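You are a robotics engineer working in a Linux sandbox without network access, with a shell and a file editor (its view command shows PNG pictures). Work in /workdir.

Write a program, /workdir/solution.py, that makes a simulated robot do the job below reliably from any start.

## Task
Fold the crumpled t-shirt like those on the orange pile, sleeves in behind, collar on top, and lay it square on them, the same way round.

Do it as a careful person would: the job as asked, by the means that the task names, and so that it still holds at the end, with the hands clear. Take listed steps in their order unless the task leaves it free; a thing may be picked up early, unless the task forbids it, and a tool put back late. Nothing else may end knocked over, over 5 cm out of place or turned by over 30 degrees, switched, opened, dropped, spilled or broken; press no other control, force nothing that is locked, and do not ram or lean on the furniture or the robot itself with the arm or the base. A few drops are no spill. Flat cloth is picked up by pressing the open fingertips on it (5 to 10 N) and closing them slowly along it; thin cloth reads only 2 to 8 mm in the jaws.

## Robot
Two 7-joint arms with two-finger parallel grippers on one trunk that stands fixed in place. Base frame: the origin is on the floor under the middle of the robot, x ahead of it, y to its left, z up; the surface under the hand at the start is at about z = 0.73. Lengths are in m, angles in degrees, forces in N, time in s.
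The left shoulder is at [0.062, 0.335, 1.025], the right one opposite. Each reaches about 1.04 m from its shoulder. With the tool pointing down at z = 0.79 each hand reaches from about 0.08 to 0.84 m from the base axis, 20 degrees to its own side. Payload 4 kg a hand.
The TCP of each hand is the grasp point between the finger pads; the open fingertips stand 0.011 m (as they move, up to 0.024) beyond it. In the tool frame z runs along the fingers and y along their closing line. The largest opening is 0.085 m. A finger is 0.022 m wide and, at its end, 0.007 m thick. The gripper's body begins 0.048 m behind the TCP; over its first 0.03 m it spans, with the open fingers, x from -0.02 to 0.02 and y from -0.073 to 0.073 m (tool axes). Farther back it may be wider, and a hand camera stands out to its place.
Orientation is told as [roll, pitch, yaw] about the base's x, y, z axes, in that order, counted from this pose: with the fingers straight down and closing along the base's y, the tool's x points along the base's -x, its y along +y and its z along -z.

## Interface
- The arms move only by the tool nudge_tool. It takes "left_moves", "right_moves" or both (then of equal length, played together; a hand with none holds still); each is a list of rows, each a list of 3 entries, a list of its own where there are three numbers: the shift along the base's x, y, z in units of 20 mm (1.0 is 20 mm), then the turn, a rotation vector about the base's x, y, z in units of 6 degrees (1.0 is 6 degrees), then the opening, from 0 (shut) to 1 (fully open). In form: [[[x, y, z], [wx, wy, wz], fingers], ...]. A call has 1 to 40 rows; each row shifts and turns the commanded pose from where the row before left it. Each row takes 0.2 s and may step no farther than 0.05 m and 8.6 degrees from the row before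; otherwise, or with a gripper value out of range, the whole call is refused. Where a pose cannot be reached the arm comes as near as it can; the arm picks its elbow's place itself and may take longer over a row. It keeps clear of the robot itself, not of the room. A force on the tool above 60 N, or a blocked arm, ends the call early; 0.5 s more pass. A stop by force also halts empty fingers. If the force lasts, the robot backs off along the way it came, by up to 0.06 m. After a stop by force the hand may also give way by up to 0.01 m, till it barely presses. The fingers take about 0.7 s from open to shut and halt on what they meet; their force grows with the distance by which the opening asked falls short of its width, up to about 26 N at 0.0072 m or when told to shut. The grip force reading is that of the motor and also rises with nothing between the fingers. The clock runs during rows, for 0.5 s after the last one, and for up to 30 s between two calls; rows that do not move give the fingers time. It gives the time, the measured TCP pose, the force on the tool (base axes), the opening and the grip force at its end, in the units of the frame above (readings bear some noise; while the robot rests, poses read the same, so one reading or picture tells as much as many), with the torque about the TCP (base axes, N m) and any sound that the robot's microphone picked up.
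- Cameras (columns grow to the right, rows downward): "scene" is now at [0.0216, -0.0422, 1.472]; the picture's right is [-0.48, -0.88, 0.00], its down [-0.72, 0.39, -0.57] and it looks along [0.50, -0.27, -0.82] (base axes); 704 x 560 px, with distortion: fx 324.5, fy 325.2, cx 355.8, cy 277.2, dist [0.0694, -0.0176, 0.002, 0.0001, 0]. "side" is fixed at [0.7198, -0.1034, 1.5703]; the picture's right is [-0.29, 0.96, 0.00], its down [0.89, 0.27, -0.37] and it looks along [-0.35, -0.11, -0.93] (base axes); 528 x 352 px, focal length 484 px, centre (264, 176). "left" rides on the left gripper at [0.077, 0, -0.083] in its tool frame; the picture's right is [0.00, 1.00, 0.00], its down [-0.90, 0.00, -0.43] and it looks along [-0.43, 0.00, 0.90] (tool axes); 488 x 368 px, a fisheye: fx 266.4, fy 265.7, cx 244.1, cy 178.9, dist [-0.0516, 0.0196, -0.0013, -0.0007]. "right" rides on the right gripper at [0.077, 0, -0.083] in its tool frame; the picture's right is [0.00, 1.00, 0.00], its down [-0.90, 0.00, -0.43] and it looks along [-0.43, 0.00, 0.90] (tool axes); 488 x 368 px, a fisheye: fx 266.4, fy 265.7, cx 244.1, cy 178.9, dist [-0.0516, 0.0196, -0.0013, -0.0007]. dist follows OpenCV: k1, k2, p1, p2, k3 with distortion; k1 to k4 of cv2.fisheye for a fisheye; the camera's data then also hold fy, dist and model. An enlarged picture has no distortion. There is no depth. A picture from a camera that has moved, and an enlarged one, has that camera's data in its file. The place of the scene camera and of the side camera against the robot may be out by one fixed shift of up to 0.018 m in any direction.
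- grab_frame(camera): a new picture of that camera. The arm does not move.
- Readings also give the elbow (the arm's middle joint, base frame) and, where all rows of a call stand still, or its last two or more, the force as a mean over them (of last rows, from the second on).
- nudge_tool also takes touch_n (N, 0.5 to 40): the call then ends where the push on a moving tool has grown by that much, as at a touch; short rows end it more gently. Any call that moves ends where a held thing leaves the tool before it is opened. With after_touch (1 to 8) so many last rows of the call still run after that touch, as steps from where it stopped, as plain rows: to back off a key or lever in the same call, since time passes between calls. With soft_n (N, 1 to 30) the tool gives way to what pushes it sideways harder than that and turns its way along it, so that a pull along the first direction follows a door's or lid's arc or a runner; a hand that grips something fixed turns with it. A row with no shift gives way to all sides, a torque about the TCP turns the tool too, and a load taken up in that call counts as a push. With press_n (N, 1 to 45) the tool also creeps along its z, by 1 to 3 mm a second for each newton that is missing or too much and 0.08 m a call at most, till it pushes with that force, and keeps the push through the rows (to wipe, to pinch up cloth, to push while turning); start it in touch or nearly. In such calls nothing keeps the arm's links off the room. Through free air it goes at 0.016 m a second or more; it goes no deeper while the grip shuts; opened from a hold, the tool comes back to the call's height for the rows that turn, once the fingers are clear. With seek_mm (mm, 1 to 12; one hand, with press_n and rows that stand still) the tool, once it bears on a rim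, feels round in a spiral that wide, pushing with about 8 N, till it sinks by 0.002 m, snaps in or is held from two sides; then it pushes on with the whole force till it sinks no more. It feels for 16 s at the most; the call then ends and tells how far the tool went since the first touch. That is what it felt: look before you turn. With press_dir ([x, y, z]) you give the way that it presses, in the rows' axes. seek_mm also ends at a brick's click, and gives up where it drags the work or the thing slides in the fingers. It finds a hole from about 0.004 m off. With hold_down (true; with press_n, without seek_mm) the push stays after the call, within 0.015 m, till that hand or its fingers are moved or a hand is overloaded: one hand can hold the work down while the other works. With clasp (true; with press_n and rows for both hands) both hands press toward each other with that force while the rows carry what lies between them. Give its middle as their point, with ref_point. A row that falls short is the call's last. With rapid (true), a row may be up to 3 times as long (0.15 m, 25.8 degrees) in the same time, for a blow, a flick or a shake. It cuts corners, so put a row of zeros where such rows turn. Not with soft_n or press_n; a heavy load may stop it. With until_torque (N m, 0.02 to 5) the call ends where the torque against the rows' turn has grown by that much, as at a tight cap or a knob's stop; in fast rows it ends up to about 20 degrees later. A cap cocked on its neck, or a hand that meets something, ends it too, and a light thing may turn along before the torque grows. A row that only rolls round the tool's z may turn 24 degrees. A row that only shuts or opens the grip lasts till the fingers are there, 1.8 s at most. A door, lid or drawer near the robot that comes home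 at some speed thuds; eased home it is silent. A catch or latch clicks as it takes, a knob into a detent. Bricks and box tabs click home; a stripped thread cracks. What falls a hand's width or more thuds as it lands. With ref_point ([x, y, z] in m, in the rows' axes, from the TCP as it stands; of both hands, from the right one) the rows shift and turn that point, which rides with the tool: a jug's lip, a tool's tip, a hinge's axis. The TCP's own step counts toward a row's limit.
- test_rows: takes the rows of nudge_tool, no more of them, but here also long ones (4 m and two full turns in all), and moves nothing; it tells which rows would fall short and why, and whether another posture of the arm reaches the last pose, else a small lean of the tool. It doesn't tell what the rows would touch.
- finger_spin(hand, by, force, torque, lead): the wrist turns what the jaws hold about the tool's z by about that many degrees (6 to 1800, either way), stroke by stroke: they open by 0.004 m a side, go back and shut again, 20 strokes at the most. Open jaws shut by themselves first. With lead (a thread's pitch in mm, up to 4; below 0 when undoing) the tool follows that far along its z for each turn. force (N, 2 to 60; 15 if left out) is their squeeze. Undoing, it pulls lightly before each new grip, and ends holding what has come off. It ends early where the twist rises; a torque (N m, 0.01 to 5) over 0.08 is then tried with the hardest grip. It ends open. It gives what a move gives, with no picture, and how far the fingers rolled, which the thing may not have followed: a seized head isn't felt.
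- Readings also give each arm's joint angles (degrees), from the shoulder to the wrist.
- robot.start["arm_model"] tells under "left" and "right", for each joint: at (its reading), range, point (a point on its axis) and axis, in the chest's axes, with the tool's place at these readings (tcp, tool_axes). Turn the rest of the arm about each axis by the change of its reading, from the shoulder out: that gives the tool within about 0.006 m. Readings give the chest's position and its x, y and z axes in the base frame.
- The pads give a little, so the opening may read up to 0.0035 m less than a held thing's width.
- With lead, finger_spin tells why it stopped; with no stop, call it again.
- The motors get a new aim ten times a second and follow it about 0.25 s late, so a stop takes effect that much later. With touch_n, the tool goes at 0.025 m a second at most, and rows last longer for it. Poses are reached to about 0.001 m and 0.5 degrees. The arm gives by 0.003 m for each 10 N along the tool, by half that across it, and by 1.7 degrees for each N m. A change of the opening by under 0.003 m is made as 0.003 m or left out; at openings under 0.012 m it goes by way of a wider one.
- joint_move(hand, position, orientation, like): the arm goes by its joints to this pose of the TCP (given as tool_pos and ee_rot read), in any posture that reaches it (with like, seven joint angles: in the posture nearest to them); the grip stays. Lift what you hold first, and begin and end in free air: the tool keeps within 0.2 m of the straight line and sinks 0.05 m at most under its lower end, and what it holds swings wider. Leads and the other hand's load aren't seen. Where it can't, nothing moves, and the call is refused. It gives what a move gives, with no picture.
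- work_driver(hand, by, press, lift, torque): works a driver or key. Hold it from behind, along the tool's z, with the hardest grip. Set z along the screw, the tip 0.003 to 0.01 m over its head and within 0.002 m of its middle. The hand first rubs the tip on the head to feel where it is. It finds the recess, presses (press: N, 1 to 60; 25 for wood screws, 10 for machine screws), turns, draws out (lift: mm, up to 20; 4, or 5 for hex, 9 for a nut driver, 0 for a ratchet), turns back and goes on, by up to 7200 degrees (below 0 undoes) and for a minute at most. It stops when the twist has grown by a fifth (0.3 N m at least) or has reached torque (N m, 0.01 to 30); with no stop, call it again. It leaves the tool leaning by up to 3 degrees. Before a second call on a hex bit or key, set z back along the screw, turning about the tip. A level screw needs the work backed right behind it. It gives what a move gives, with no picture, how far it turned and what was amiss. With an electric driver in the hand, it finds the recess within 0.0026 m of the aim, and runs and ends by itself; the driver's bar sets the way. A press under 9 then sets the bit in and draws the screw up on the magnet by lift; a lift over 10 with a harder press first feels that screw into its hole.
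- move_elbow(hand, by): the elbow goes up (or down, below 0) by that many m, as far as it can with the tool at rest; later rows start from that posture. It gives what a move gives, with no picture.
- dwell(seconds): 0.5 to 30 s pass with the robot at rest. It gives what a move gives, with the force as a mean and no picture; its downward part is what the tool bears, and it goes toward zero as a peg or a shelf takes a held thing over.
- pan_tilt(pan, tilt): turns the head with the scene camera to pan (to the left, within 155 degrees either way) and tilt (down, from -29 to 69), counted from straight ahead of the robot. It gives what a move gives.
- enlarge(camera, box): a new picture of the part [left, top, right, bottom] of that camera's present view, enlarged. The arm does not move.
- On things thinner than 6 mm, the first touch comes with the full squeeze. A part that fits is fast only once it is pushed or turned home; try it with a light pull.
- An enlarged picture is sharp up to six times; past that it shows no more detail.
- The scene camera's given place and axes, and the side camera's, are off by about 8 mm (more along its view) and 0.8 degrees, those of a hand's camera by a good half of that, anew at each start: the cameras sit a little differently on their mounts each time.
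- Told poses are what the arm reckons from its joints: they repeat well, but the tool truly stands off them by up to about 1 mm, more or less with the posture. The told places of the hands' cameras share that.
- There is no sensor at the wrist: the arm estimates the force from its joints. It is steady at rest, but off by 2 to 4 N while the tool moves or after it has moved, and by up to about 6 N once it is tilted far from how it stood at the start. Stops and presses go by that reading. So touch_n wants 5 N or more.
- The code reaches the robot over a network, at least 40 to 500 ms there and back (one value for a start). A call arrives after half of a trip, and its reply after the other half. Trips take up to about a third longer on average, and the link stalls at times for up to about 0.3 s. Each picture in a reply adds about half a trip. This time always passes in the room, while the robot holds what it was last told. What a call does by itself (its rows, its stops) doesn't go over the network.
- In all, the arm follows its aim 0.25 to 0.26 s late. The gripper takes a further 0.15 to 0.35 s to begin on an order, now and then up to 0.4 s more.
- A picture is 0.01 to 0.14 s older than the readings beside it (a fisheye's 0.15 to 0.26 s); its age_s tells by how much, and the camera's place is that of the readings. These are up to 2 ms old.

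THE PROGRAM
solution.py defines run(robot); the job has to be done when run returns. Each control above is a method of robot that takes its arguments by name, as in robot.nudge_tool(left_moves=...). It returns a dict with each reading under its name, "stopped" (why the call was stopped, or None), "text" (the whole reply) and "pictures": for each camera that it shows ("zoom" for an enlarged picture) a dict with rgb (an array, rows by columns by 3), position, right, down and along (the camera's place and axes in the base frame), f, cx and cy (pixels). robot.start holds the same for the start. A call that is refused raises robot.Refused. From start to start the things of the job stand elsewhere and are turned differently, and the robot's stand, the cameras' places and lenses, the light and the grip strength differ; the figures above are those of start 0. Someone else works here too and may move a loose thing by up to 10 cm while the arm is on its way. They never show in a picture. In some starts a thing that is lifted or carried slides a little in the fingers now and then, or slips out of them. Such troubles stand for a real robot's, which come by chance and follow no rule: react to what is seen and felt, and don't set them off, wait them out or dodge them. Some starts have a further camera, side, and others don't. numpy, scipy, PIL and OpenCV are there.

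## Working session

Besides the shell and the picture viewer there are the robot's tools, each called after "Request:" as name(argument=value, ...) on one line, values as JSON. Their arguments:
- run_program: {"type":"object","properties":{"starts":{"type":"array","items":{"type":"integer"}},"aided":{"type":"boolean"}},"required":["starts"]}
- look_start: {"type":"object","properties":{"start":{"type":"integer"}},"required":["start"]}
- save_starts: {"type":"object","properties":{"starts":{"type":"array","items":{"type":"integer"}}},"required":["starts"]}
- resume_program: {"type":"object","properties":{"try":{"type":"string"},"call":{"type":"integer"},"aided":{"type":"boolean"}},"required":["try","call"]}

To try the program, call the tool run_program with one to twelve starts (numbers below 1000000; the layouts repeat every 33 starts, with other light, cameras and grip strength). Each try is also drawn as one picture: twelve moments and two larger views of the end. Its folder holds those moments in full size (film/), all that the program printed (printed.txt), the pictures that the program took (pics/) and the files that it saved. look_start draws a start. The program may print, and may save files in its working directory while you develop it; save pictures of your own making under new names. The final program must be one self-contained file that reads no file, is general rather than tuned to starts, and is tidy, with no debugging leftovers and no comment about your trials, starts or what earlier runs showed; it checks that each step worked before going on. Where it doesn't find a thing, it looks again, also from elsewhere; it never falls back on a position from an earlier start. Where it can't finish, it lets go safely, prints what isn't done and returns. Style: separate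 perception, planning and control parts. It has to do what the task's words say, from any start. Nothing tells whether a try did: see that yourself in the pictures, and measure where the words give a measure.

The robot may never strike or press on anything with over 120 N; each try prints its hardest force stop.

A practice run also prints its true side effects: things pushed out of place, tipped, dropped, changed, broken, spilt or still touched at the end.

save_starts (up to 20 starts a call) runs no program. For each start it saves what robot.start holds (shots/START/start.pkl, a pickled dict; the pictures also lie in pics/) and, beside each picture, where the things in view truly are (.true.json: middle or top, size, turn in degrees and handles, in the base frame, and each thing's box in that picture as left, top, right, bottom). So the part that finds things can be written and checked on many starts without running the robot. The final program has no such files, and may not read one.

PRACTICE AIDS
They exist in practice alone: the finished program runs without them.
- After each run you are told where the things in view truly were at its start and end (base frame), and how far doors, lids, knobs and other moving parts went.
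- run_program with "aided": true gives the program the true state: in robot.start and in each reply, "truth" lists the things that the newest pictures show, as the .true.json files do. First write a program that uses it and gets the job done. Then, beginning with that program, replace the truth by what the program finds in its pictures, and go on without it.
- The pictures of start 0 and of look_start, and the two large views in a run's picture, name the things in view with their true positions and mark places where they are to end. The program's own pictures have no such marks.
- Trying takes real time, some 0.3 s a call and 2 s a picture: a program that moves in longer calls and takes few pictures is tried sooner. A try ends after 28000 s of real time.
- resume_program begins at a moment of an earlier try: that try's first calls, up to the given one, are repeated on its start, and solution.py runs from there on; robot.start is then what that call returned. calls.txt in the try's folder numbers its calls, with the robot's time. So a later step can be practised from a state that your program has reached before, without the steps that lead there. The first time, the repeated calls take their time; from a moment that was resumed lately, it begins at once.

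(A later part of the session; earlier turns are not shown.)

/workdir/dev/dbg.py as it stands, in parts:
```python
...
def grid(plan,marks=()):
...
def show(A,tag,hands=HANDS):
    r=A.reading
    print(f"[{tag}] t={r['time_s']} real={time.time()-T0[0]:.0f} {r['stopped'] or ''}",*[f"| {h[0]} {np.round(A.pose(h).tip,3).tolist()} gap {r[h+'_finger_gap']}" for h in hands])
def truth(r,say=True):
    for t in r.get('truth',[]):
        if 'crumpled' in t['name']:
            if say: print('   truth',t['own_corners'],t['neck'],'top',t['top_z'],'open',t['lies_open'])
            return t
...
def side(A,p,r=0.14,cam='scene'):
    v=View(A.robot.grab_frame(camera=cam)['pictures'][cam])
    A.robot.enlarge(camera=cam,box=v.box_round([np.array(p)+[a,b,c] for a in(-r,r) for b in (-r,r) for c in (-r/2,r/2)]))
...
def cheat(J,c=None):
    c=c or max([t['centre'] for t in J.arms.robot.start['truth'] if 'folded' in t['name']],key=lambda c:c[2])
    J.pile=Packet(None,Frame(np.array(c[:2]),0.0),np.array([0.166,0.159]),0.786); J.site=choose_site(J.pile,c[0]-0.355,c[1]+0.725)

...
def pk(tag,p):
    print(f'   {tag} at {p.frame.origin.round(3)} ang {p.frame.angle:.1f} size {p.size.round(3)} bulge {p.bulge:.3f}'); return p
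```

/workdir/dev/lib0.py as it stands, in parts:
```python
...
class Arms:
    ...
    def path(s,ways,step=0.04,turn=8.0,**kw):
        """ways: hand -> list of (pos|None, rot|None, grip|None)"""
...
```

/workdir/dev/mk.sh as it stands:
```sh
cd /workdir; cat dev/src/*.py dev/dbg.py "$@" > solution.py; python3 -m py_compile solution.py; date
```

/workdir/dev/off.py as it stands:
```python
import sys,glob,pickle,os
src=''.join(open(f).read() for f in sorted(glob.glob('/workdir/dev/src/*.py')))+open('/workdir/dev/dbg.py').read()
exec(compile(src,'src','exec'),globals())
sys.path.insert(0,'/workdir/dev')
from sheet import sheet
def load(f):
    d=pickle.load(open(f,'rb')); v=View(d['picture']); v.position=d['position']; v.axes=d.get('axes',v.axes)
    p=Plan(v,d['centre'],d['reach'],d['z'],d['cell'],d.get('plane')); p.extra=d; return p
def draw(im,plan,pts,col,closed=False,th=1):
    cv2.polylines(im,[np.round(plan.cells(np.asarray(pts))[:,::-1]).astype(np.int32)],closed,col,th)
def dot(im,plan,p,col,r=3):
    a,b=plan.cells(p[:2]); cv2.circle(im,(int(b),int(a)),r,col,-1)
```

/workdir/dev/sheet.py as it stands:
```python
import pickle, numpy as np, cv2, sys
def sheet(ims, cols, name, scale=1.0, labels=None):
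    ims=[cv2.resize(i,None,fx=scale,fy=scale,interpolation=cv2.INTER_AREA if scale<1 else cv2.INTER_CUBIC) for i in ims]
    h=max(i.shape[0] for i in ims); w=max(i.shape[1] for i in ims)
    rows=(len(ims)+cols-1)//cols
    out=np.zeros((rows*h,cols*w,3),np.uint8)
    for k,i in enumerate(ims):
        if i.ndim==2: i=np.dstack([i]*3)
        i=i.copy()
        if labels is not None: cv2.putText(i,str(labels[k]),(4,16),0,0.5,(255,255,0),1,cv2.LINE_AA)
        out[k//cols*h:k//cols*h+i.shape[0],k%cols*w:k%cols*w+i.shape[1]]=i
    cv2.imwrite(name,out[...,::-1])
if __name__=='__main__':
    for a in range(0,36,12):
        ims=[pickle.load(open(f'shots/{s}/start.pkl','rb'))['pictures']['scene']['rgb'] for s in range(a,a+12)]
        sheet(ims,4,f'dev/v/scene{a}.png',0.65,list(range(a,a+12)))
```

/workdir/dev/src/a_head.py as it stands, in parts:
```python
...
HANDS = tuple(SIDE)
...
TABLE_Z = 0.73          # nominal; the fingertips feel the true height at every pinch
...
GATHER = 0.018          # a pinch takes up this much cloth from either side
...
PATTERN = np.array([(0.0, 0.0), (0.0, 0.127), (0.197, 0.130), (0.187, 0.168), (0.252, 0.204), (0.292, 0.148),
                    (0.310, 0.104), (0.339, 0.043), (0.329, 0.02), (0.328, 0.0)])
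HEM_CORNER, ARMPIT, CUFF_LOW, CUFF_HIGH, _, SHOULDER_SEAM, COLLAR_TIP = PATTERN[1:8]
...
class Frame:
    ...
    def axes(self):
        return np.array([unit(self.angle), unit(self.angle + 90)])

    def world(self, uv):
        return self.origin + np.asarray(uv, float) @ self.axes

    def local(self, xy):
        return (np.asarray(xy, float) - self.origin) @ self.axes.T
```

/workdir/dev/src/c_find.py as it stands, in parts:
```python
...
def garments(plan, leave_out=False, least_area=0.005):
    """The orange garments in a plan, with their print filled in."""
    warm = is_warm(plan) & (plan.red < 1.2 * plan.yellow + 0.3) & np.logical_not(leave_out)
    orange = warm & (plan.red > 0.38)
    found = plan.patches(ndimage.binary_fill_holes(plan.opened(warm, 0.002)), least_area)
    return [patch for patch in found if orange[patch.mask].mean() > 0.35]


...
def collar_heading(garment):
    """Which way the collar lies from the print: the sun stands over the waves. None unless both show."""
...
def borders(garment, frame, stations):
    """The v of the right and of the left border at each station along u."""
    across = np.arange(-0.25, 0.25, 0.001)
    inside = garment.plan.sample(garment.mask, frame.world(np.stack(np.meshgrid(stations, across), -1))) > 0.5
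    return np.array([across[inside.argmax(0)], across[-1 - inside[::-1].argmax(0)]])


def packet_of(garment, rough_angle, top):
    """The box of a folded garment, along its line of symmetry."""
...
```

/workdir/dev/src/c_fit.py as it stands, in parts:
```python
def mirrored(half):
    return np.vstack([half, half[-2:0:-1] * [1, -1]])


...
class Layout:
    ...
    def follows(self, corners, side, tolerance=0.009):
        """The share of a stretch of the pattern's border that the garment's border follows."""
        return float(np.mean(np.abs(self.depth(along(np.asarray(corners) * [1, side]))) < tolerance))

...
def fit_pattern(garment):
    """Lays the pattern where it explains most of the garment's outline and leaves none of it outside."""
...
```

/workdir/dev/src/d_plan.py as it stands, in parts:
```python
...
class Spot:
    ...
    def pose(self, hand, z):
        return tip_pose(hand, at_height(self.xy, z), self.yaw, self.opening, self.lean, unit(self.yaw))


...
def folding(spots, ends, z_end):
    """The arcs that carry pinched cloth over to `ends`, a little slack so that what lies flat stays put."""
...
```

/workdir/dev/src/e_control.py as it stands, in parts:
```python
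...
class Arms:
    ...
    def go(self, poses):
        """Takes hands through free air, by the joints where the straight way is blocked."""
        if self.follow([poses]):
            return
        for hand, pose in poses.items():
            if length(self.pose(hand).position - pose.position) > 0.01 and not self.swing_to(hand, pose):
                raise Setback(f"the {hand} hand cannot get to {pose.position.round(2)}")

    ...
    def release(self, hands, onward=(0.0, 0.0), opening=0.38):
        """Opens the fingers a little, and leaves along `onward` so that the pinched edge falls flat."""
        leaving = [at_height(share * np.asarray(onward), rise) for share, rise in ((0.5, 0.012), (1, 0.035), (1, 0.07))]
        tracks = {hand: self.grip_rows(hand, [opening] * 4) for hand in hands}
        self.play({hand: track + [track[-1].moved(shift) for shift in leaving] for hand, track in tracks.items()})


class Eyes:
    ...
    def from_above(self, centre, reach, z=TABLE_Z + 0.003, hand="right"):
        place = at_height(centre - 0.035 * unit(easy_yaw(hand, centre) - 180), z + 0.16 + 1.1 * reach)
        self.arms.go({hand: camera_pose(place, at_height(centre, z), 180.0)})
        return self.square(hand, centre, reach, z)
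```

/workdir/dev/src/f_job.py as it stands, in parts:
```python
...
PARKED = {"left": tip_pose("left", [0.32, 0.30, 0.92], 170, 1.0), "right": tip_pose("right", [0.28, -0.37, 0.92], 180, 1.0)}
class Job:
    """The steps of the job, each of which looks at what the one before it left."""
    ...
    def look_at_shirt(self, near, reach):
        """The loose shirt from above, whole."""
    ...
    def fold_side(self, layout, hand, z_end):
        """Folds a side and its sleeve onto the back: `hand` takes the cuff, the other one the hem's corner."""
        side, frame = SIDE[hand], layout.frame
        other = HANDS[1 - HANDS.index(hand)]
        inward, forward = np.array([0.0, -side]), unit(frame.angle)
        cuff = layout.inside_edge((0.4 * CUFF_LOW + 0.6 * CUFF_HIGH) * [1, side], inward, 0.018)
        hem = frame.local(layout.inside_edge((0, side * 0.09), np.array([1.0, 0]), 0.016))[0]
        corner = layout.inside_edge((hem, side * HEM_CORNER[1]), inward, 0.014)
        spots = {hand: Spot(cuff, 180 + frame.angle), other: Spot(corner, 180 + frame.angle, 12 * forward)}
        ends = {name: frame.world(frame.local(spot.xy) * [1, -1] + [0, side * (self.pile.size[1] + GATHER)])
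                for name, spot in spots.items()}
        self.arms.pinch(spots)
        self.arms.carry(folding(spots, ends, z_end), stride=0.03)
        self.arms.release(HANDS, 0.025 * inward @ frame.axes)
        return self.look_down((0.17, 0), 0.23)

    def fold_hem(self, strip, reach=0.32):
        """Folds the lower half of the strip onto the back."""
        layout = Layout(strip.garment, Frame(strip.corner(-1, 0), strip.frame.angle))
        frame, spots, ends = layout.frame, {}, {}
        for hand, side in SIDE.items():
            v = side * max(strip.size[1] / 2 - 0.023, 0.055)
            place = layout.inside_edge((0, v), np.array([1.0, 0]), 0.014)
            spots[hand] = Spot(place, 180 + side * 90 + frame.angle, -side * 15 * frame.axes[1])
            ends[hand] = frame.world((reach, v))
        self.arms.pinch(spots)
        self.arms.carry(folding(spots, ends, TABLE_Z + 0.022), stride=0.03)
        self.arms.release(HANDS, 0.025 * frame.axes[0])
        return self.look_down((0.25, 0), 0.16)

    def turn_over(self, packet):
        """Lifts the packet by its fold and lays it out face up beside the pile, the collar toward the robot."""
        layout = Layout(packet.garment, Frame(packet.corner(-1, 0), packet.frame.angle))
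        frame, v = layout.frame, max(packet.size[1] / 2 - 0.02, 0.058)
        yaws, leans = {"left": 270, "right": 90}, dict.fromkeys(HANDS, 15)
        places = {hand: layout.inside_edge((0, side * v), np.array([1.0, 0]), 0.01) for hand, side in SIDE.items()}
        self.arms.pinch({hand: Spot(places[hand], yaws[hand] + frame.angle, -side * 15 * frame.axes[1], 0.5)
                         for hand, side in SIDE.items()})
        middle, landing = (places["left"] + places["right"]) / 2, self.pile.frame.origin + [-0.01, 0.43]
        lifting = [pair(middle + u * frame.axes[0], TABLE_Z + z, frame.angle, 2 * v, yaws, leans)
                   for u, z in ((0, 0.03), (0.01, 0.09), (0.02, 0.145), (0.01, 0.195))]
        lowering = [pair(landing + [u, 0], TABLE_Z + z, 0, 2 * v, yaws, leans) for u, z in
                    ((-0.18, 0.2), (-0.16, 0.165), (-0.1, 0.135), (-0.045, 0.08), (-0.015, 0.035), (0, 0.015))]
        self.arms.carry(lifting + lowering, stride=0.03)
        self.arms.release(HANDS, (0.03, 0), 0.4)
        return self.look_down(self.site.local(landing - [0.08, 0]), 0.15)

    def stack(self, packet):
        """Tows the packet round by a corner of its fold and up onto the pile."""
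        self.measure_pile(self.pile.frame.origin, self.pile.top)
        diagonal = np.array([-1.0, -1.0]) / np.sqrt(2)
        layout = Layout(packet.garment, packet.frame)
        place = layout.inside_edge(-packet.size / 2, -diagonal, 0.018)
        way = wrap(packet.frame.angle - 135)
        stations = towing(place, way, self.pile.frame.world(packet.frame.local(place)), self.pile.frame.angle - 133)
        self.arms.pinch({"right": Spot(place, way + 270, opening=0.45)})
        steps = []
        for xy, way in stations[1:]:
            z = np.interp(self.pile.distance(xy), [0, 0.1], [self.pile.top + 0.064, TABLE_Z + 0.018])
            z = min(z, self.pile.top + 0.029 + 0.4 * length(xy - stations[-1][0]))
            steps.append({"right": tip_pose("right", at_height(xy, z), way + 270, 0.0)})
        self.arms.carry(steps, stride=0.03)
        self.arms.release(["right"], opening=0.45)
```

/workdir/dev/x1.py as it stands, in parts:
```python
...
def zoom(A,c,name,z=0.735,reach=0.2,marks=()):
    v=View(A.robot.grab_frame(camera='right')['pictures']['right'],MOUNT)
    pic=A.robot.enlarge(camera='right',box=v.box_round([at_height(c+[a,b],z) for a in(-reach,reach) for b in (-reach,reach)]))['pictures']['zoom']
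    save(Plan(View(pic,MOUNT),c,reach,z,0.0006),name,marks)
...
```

Request:
resume_program(try="028_start7", call=37, aided=true)

```text
start 7: the program ran to its end; ended at 264 s after 67 calls; force stops 0; side effects: none; picture: runs/029_start7/film.png
truly, at the start (base frame, m): crumpled t-shirt middle [0.587, -0.076, 0.75], its own corners (two of the hem, then the upper outer ends) [[0.683, -0.138, 0.732], [0.563, -0.114, 0.731], [0.559, -0.015, 0.731], [0.662, -0.049, 0.737]], the middle of its top edge [0.624, -0.104, 0.742], 27% lying open; folded orange t-shirt middle [0.66, -0.336, 0.78], turned -90.0 degrees; folded orange t-shirt middle [0.665, -0.332, 0.76], turned -89.0 degrees; folded orange t-shirt middle [0.658, -0.34, 0.74], turned -91.0 degrees; red peg middle [0.57, 0.387, 0.774], turned -90.0 degrees; red peg middle [0.61, 0.387, 0.774], turned -90.0 degrees; red peg middle [0.65, 0.387, 0.774], turned -90.0 degrees; red peg middle [0.69, 0.387, 0.774], turned -90.0 degrees
truly, at the end (base frame, m): crumpled t-shirt middle [0.656, -0.345, 0.803], its own corners (two of the hem, then the upper outer ends) [[0.746, -0.309, 0.798], [0.723, -0.401, 0.797], [0.671, -0.328, 0.795], [0.673, -0.34, 0.806]], the middle of its top edge [0.747, -0.353, 0.791], 27% lying open; red peg middle [0.57, 0.387, 0.774], turned -90.0 degrees; red peg middle [0.61, 0.387, 0.774], turned -90.0 degrees; red peg middle [0.65, 0.387, 0.774], turned -90.0 degrees; folded orange t-shirt middle [0.649, -0.346, 0.78], turned -95.0 degrees; red peg middle [0.69, 0.387, 0.774], turned -90.0 degrees; folded orange t-shirt middle [0.664, -0.333, 0.76], turned -89.0 degrees; folded orange t-shirt middle [0.658, -0.34, 0.74], turned -91.0 degrees
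[r] t=130.8 real=431 
[l] t=155.2 real=504 
   strip at [0.525 0.022] ang 5.5 size [0.35  0.139] bulge 0.003
[hem] t=186.6 real=633 
   down at [0.623 0.035] ang 7.5 size [0.175 0.15 ] bulge 0.003
[flip] t=218.9 real=768 
   up at [0.619 0.083] ang -164.1 size [0.182 0.139] bulge 0.007
   swing right [ 0.58 -0.34  0.99] True
[stack] t=254.2 real=900 
   pile at [ 0.662 -0.333] ang -0.9 size [0.164 0.155] bulge 0.003
   end at [ 0.664 -0.342] ang -5.9 size [0.182 0.159] bulge 0.006
```

```bash
cd /workdir && cat > dev/one.py <<'E'
# one.py rundir size cols [names...] : o_* pictures and scene zooms of one run
import sys,glob,cv2,json,re
sys.path.insert(0,'/workdir/dev')
from sheet import sheet
R=glob.glob(f'/workdir/runs/{sys.argv[1]}*')[0]; size=int(sys.argv[2]); cols=int(sys.argv[3])
fs=[]
for it in sys.argv[4:]:
    if it=='sq': fs+=sorted(glob.glob(R+'/o_*sq.png'))
    elif it=='o': fs+=sorted(glob.glob(R+'/o_*.png'))
    elif it=='z':
        for f in sorted(glob.glob(R+'/pics/*zoom.png')):
            n=int(f.split('/')[-1][:3])
            if glob.glob(R+f'/pics/{n-1:03d}_scene.png')+glob.glob(R+f'/pics/{n-1:03d}_side.png'): fs.append(f)
    else: fs+=sorted(glob.glob(R+'/'+it))
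ims=[cv2.imread(f)[...,::-1] for f in fs]
ims=[cv2.resize(i,None,fx=size/max(i.shape),fy=size/max(i.shape),interpolation=cv2.INTER_AREA) for i in ims]
sheet(ims,cols,'/workdir/dev/v/a.png',1,[f.split('/')[-1][:-4] for f in fs])
E
python3 dev/one.py 029 400 4 sq z
```

```text
(no output)
```

View /workdir/dev/v/a.png

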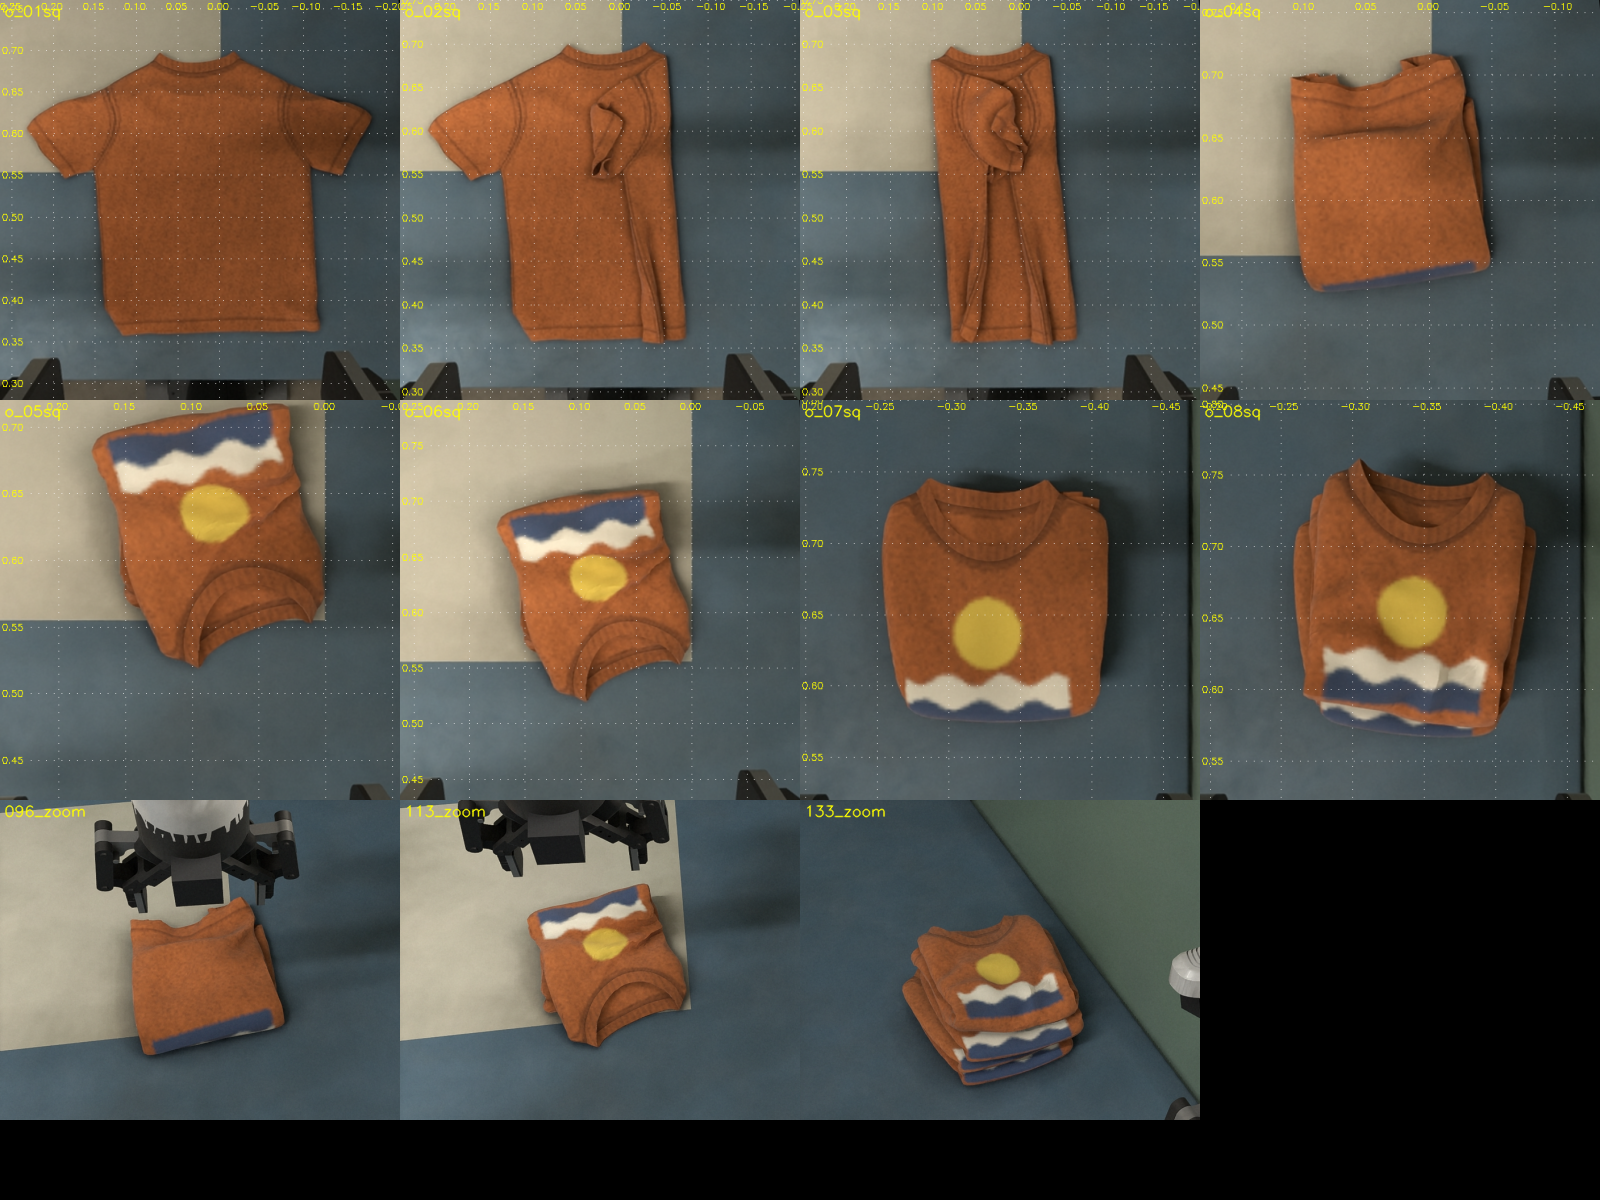

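```bash
cd /workdir
python3 - <<'E'
p='dev/src/f_job.py'; s=open(p).read()
s=s.replace("""        ends = {name: frame.world(frame.local(spot.xy) * [1, -1] + [0, side * (self.pile.size[1] + GATHER)])
                for name, spot in spots.items()}
""","""        slack = {hand: 0.03, other: 0.012}
        ends = {name: frame.world(frame.local(spot.xy) * [1, -1] + [0, side * (self.pile.size[1] + slack[name])])
                for name, spot in spots.items()}
""")
s=s.replace("(0.4 * CUFF_LOW + 0.6 * CUFF_HIGH) * [1, side], inward, 0.018)","(0.4 * CUFF_LOW + 0.6 * CUFF_HIGH) * [1, side], inward, 0.011)")
s=s.replace("inward, 0.014)","inward, 0.011)")
s=s.replace("self.arms.release(HANDS, 0.025 * inward @ frame.axes)","self.arms.release(HANDS, 0.015 * inward @ frame.axes, 0.6)")
s=s.replace("(-0.045, 0.08), (-0.015, 0.035), (0, 0.015))]","(-0.045, 0.08), (-0.015, 0.042), (0, 0.028))]")
s=s.replace("self.arms.release(HANDS, (0.03, 0), 0.4)","self.arms.release(HANDS, (0.01, 0), 0.65)")
s=s.replace("self.pile.top + 0.029 + 0.4 * length","self.pile.top + 0.042 + 0.4 * length")
s=s.replace('self.arms.release(["right"], opening=0.45)','self.arms.release(["right"], opening=0.6)')
s=s.replace("folding(spots, ends, TABLE_Z + 0.022)","folding(spots, ends, TABLE_Z + 0.032)").replace("self.arms.release(HANDS, 0.025 * frame.axes[0])","self.arms.release(HANDS, 0.015 * frame.axes[0], 0.6)")
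open(p,'w').write(s)
E
cat > dev/e4.py <<'E'
def run(robot):
    J=Job(robot); A,Y=J.arms,J.eyes; cheat(J,[0.66,-0.336,0.78]); S=J.site
    rel=A.release
    def r(hands,*a,**k):
        p=np.mean([A.pose(h).tip for h in hands],0); side(A,p,0.15,'side'); rel(hands,*a,**k)
    A.release=r
    L=fit_pattern(J.look_at_shirt(S.world((0.17,0)),0.24))
    L=fit_pattern(J.fold_side(L,'right',0.75)); show(A,'r',[])
    g=J.fold_side(L,'left',0.754); show(A,'l',[])
    g=J.fold_hem(pk('strip',packet_of(g,L.frame.angle,0.74))); show(A,'hem',[])
    g=J.turn_over(pk('down',packet_of(g,L.frame.angle,0.75))); show(A,'flip',[]); side(A,[*g.centre,0.75])
    J.stack(pk('up',packet_of(g,collar_heading(g),0.75))); show(A,'stack',[]); pk('pile',J.pile)
    p=Y.from_above(J.pile.frame.origin,0.14,0.80); g=max(garments(p),key=lambda g:g.area); pk('end',packet_of(g,collar_heading(g),0.81))
    A.go(PARKED); robot.pan_tilt(pan=-25,tilt=48); side(A,[*g.centre,0.8]); truth(robot.grab_frame(camera='scene'))
E
sh dev/mk.sh dev/e4.py
```

```text
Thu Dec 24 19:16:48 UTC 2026
```

Request:
resume_program(try="028_start7", call=37, aided=true)

```text
start 7: the program crashed; ended at 251 s after 59 calls; force stops 0; side effects: none; picture: runs/030_start7/film.png
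truly, at the start (base frame, m): crumpled t-shirt middle [0.587, -0.076, 0.75], its own corners (two of the hem, then the upper outer ends) [[0.683, -0.138, 0.732], [0.563, -0.114, 0.731], [0.559, -0.015, 0.731], [0.662, -0.049, 0.737]], the middle of its top edge [0.624, -0.104, 0.742], 27% lying open; folded orange t-shirt middle [0.66, -0.336, 0.78], turned -90.0 degrees; folded orange t-shirt middle [0.665, -0.332, 0.76], turned -89.0 degrees; folded orange t-shirt middle [0.658, -0.34, 0.74], turned -91.0 degrees; red peg middle [0.57, 0.387, 0.774], turned -90.0 degrees; red peg middle [0.61, 0.387, 0.774], turned -90.0 degrees; red peg middle [0.65, 0.387, 0.774], turned -90.0 degrees; red peg middle [0.69, 0.387, 0.774], turned -90.0 degrees
truly, at the end (base frame, m): crumpled t-shirt middle [0.627, 0.089, 0.748], its own corners (two of the hem, then the upper outer ends) [[0.562, 0.063, 0.734], [0.565, 0.118, 0.732], [0.619, 0.088, 0.734], [0.631, 0.066, 0.744]], the middle of its top edge [0.543, 0.066, 0.732], 23% lying open; red peg middle [0.65, 0.387, 0.774], turned -90.0 degrees; red peg middle [0.61, 0.387, 0.774], turned -90.0 degrees; red peg middle [0.57, 0.387, 0.774], turned -90.0 degrees
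[r] t=133.6 real=73 
[l] t=161.3 real=140 
   strip at [0.523 0.022] ang 2.5 size [0.345 0.147] bulge 0.006
[hem] t=198.5 real=272 
   down at [0.615 0.022] ang 2.0 size [0.174 0.155] bulge 0.005
[flip] t=233.2 real=400 
   up at [0.614 0.091] ang -171.1 size [0.177 0.151] bulge 0.010
   swing right [ 0.58 -0.34  0.99] True
   swing right [0.66 0.17 0.82] False
Traceback (most recent call last):
  File "solution.py", line 1009, in run
    J.stack(pk('up',packet_of(g,collar_heading(g),0.75))); show(A,'stack',[]); pk('pile',J.pile)
    ~~~~~~~^^^^^^^^^^^^^^^^^^^^^^^^^^^^^^^^^^^^^^^^^^^^^^
  File "solution.py", line 937, in stack
    self.arms.pinch({"right": Spot(place, way + 270, opening=0.45)})
    ~~~~~~~~~~~~~~~^^^^^^^^^^^^^^^^^^^^^^^^^^^^^^^^^^^^^^^^^^^^^^^^^
  File "solution.py", line 666, in pinch
    self.go({hand: spot.pose(hand, z + 0.075) for hand, spot in spots.items()})
    ~~~~~~~^^^^^^^^^^^^^^^^^^^^^^^^^^^^^^^^^^^^^^^^^^^^^^^^^^^^^^^^^^^^^^^^^^^^
  File "solution.py", line 650, in go
    raise Setback(f"the {hand} hand cannot get to {pose.position.round(2)}")
<run_path>.Setback: the right hand cannot get to [0.66 0.17 0.82]
```

```bash
cd /workdir && python3 dev/one.py 030 400 5 sq z
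```

```text
(no output)
```

View /workdir/dev/v/a.png

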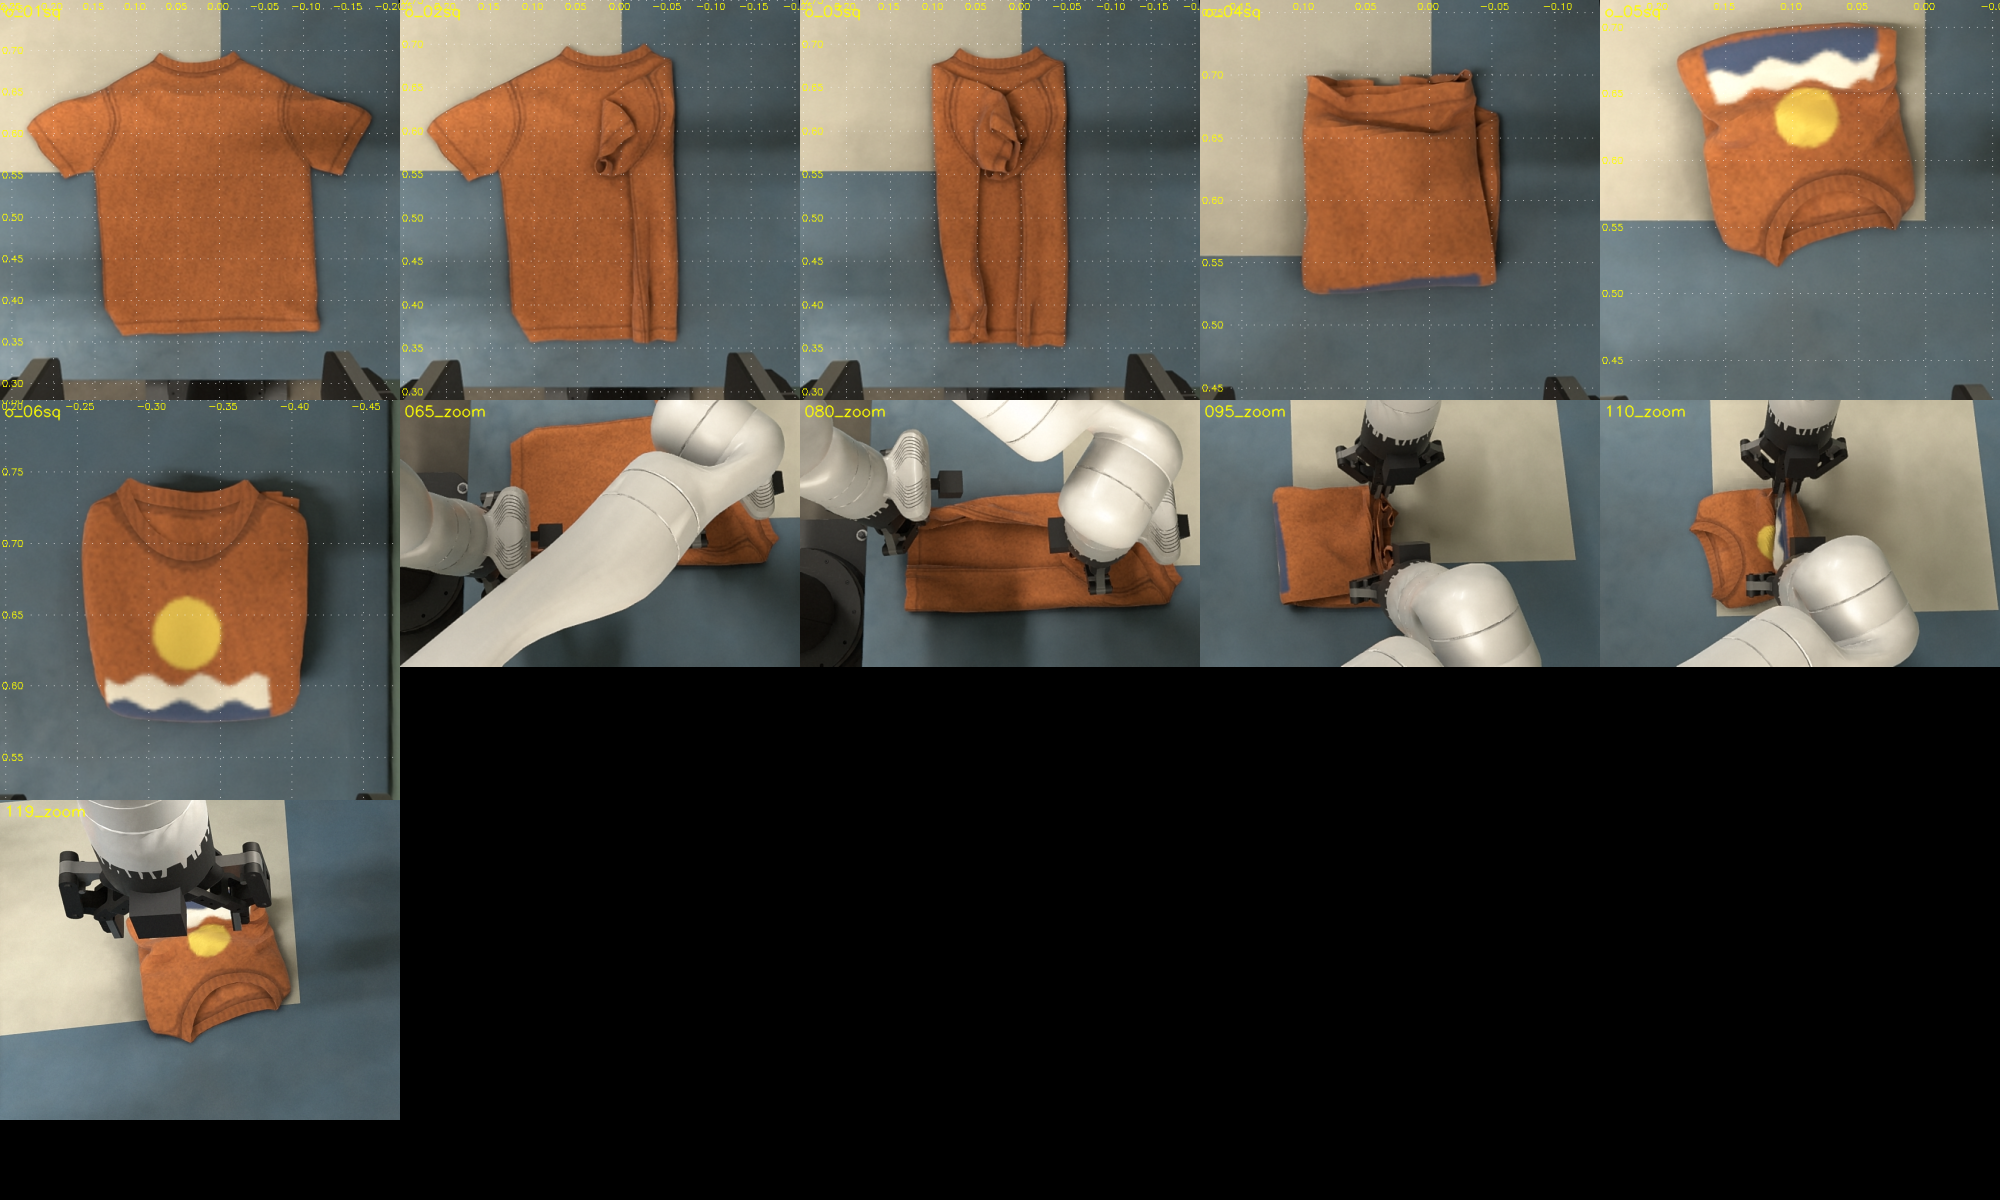

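```bash
cd /workdir && cat > /tmp/t.py <<'E'
exec(open('/workdir/dev/off.py').read())
ims=[]
for f in ['028_start7/o_06sq','028_start8/o_06sq','027_start11/'+sorted(os.listdir('runs/027_start11'))[-4][:-4],'030_start7/o_02sq','029_start7/o_02sq','028_start7/o_05sq','028_start26/o_05sq','028_start0/o_05sq']:
    p=load(f'runs/{f}.pkl'); g=max(garments(p),key=lambda g:g.area); t=time.time(); L=fit_pattern(g)
    print(f,round(time.time()-t,2),round(g.area,4),L.frame.angle,[[round(L.follows(st,s,0.009),2) for st in (PATTERN[:2],PATTERN[1:3],PATTERN[3:5],PATTERN[4:7],PATTERN[6:])] for s in (1,-1)],borders(g,L.frame,np.array([0.02,0.08,0.15,0.29])).round(3).tolist())
    im=grid(p); draw(im,p,L.frame.world(mirrored(PATTERN)),(0,255,0),True); ims.append(im)
sheet(ims,4,'dev/v/a.png',0.9)
E
python3 /tmp/t.py
```

```text
028_start7/o_06sq 1.24 0.0916 2.0 [[0.91, 0.88, 1.0, 0.93, 1.0], [1.0, 1.0, 1.0, 0.47, 0.55]] [[-0.129, -0.128, -0.127, -0.117], [0.116, 0.125, 0.129, 0.135]]
028_start8/o_06sq 0.97 0.0901 1.5 [[0.97, 0.9, 1.0, 1.0, 0.72], [1.0, 1.0, 0.95, 0.4, 0.0]] [[-0.131, -0.125, -0.123, -0.126], [0.118, 0.123, 0.127, 0.151]]
027_start11/o_04sq 1.04 0.0841 0.0 [[0.91, 0.9, 1.0, 0.4, 0.0], [1.0, 1.0, 1.0, 0.43, 0.0]] [[-0.13, -0.127, -0.129, -0.076], [0.118, 0.127, 0.13, 0.076]]
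030_start7/o_02sq 0.63 0.0693 3.0 [[0.91, 0.9, 1.0, 0.83, 1.0], [0.53, 0.0, 0.0, 0.0, 0.72]] [[-0.061, -0.065, -0.066, -0.07], [0.117, 0.128, 0.13, 0.151]]
029_start7/o_02sq 0.69 0.0692 3.0 [[0.91, 0.92, 0.95, 0.8, 1.0], [0.59, 0.0, 0.0, 0.0, 0.66]] [[-0.069, -0.066, -0.064, -0.064], [0.118, 0.128, 0.13, 0.153]]
028_start7/o_05sq 0.77 0.0682 38.5 [[0.0, 0.02, 0.95, 0.93, 1.0], [0.0, 0.84, 1.0, 1.0, 1.0]] [[-0.25, -0.13, -0.129, -0.144], [0.249, -0.028, 0.062, 0.149]]
028_start26/o_05sq 0.86 0.0576 23.0 [[0.0, 0.14, 0.0, 0.0, 0.48], [0.0, 0.7, 1.0, 1.0, 1.0]] [[-0.25, -0.14, -0.123, -0.146], [0.249, -0.077, 0.02, 0.093]]
028_start0/o_05sq 0.77 0.0513 62.0 [[0.0, 0.0, 0.0, 0.0, 0.21], [0.03, 0.98, 1.0, 1.0, 0.66]] [[-0.128, -0.13, -0.129, -0.148], [-0.082, -0.049, -0.007, 0.058]]
```

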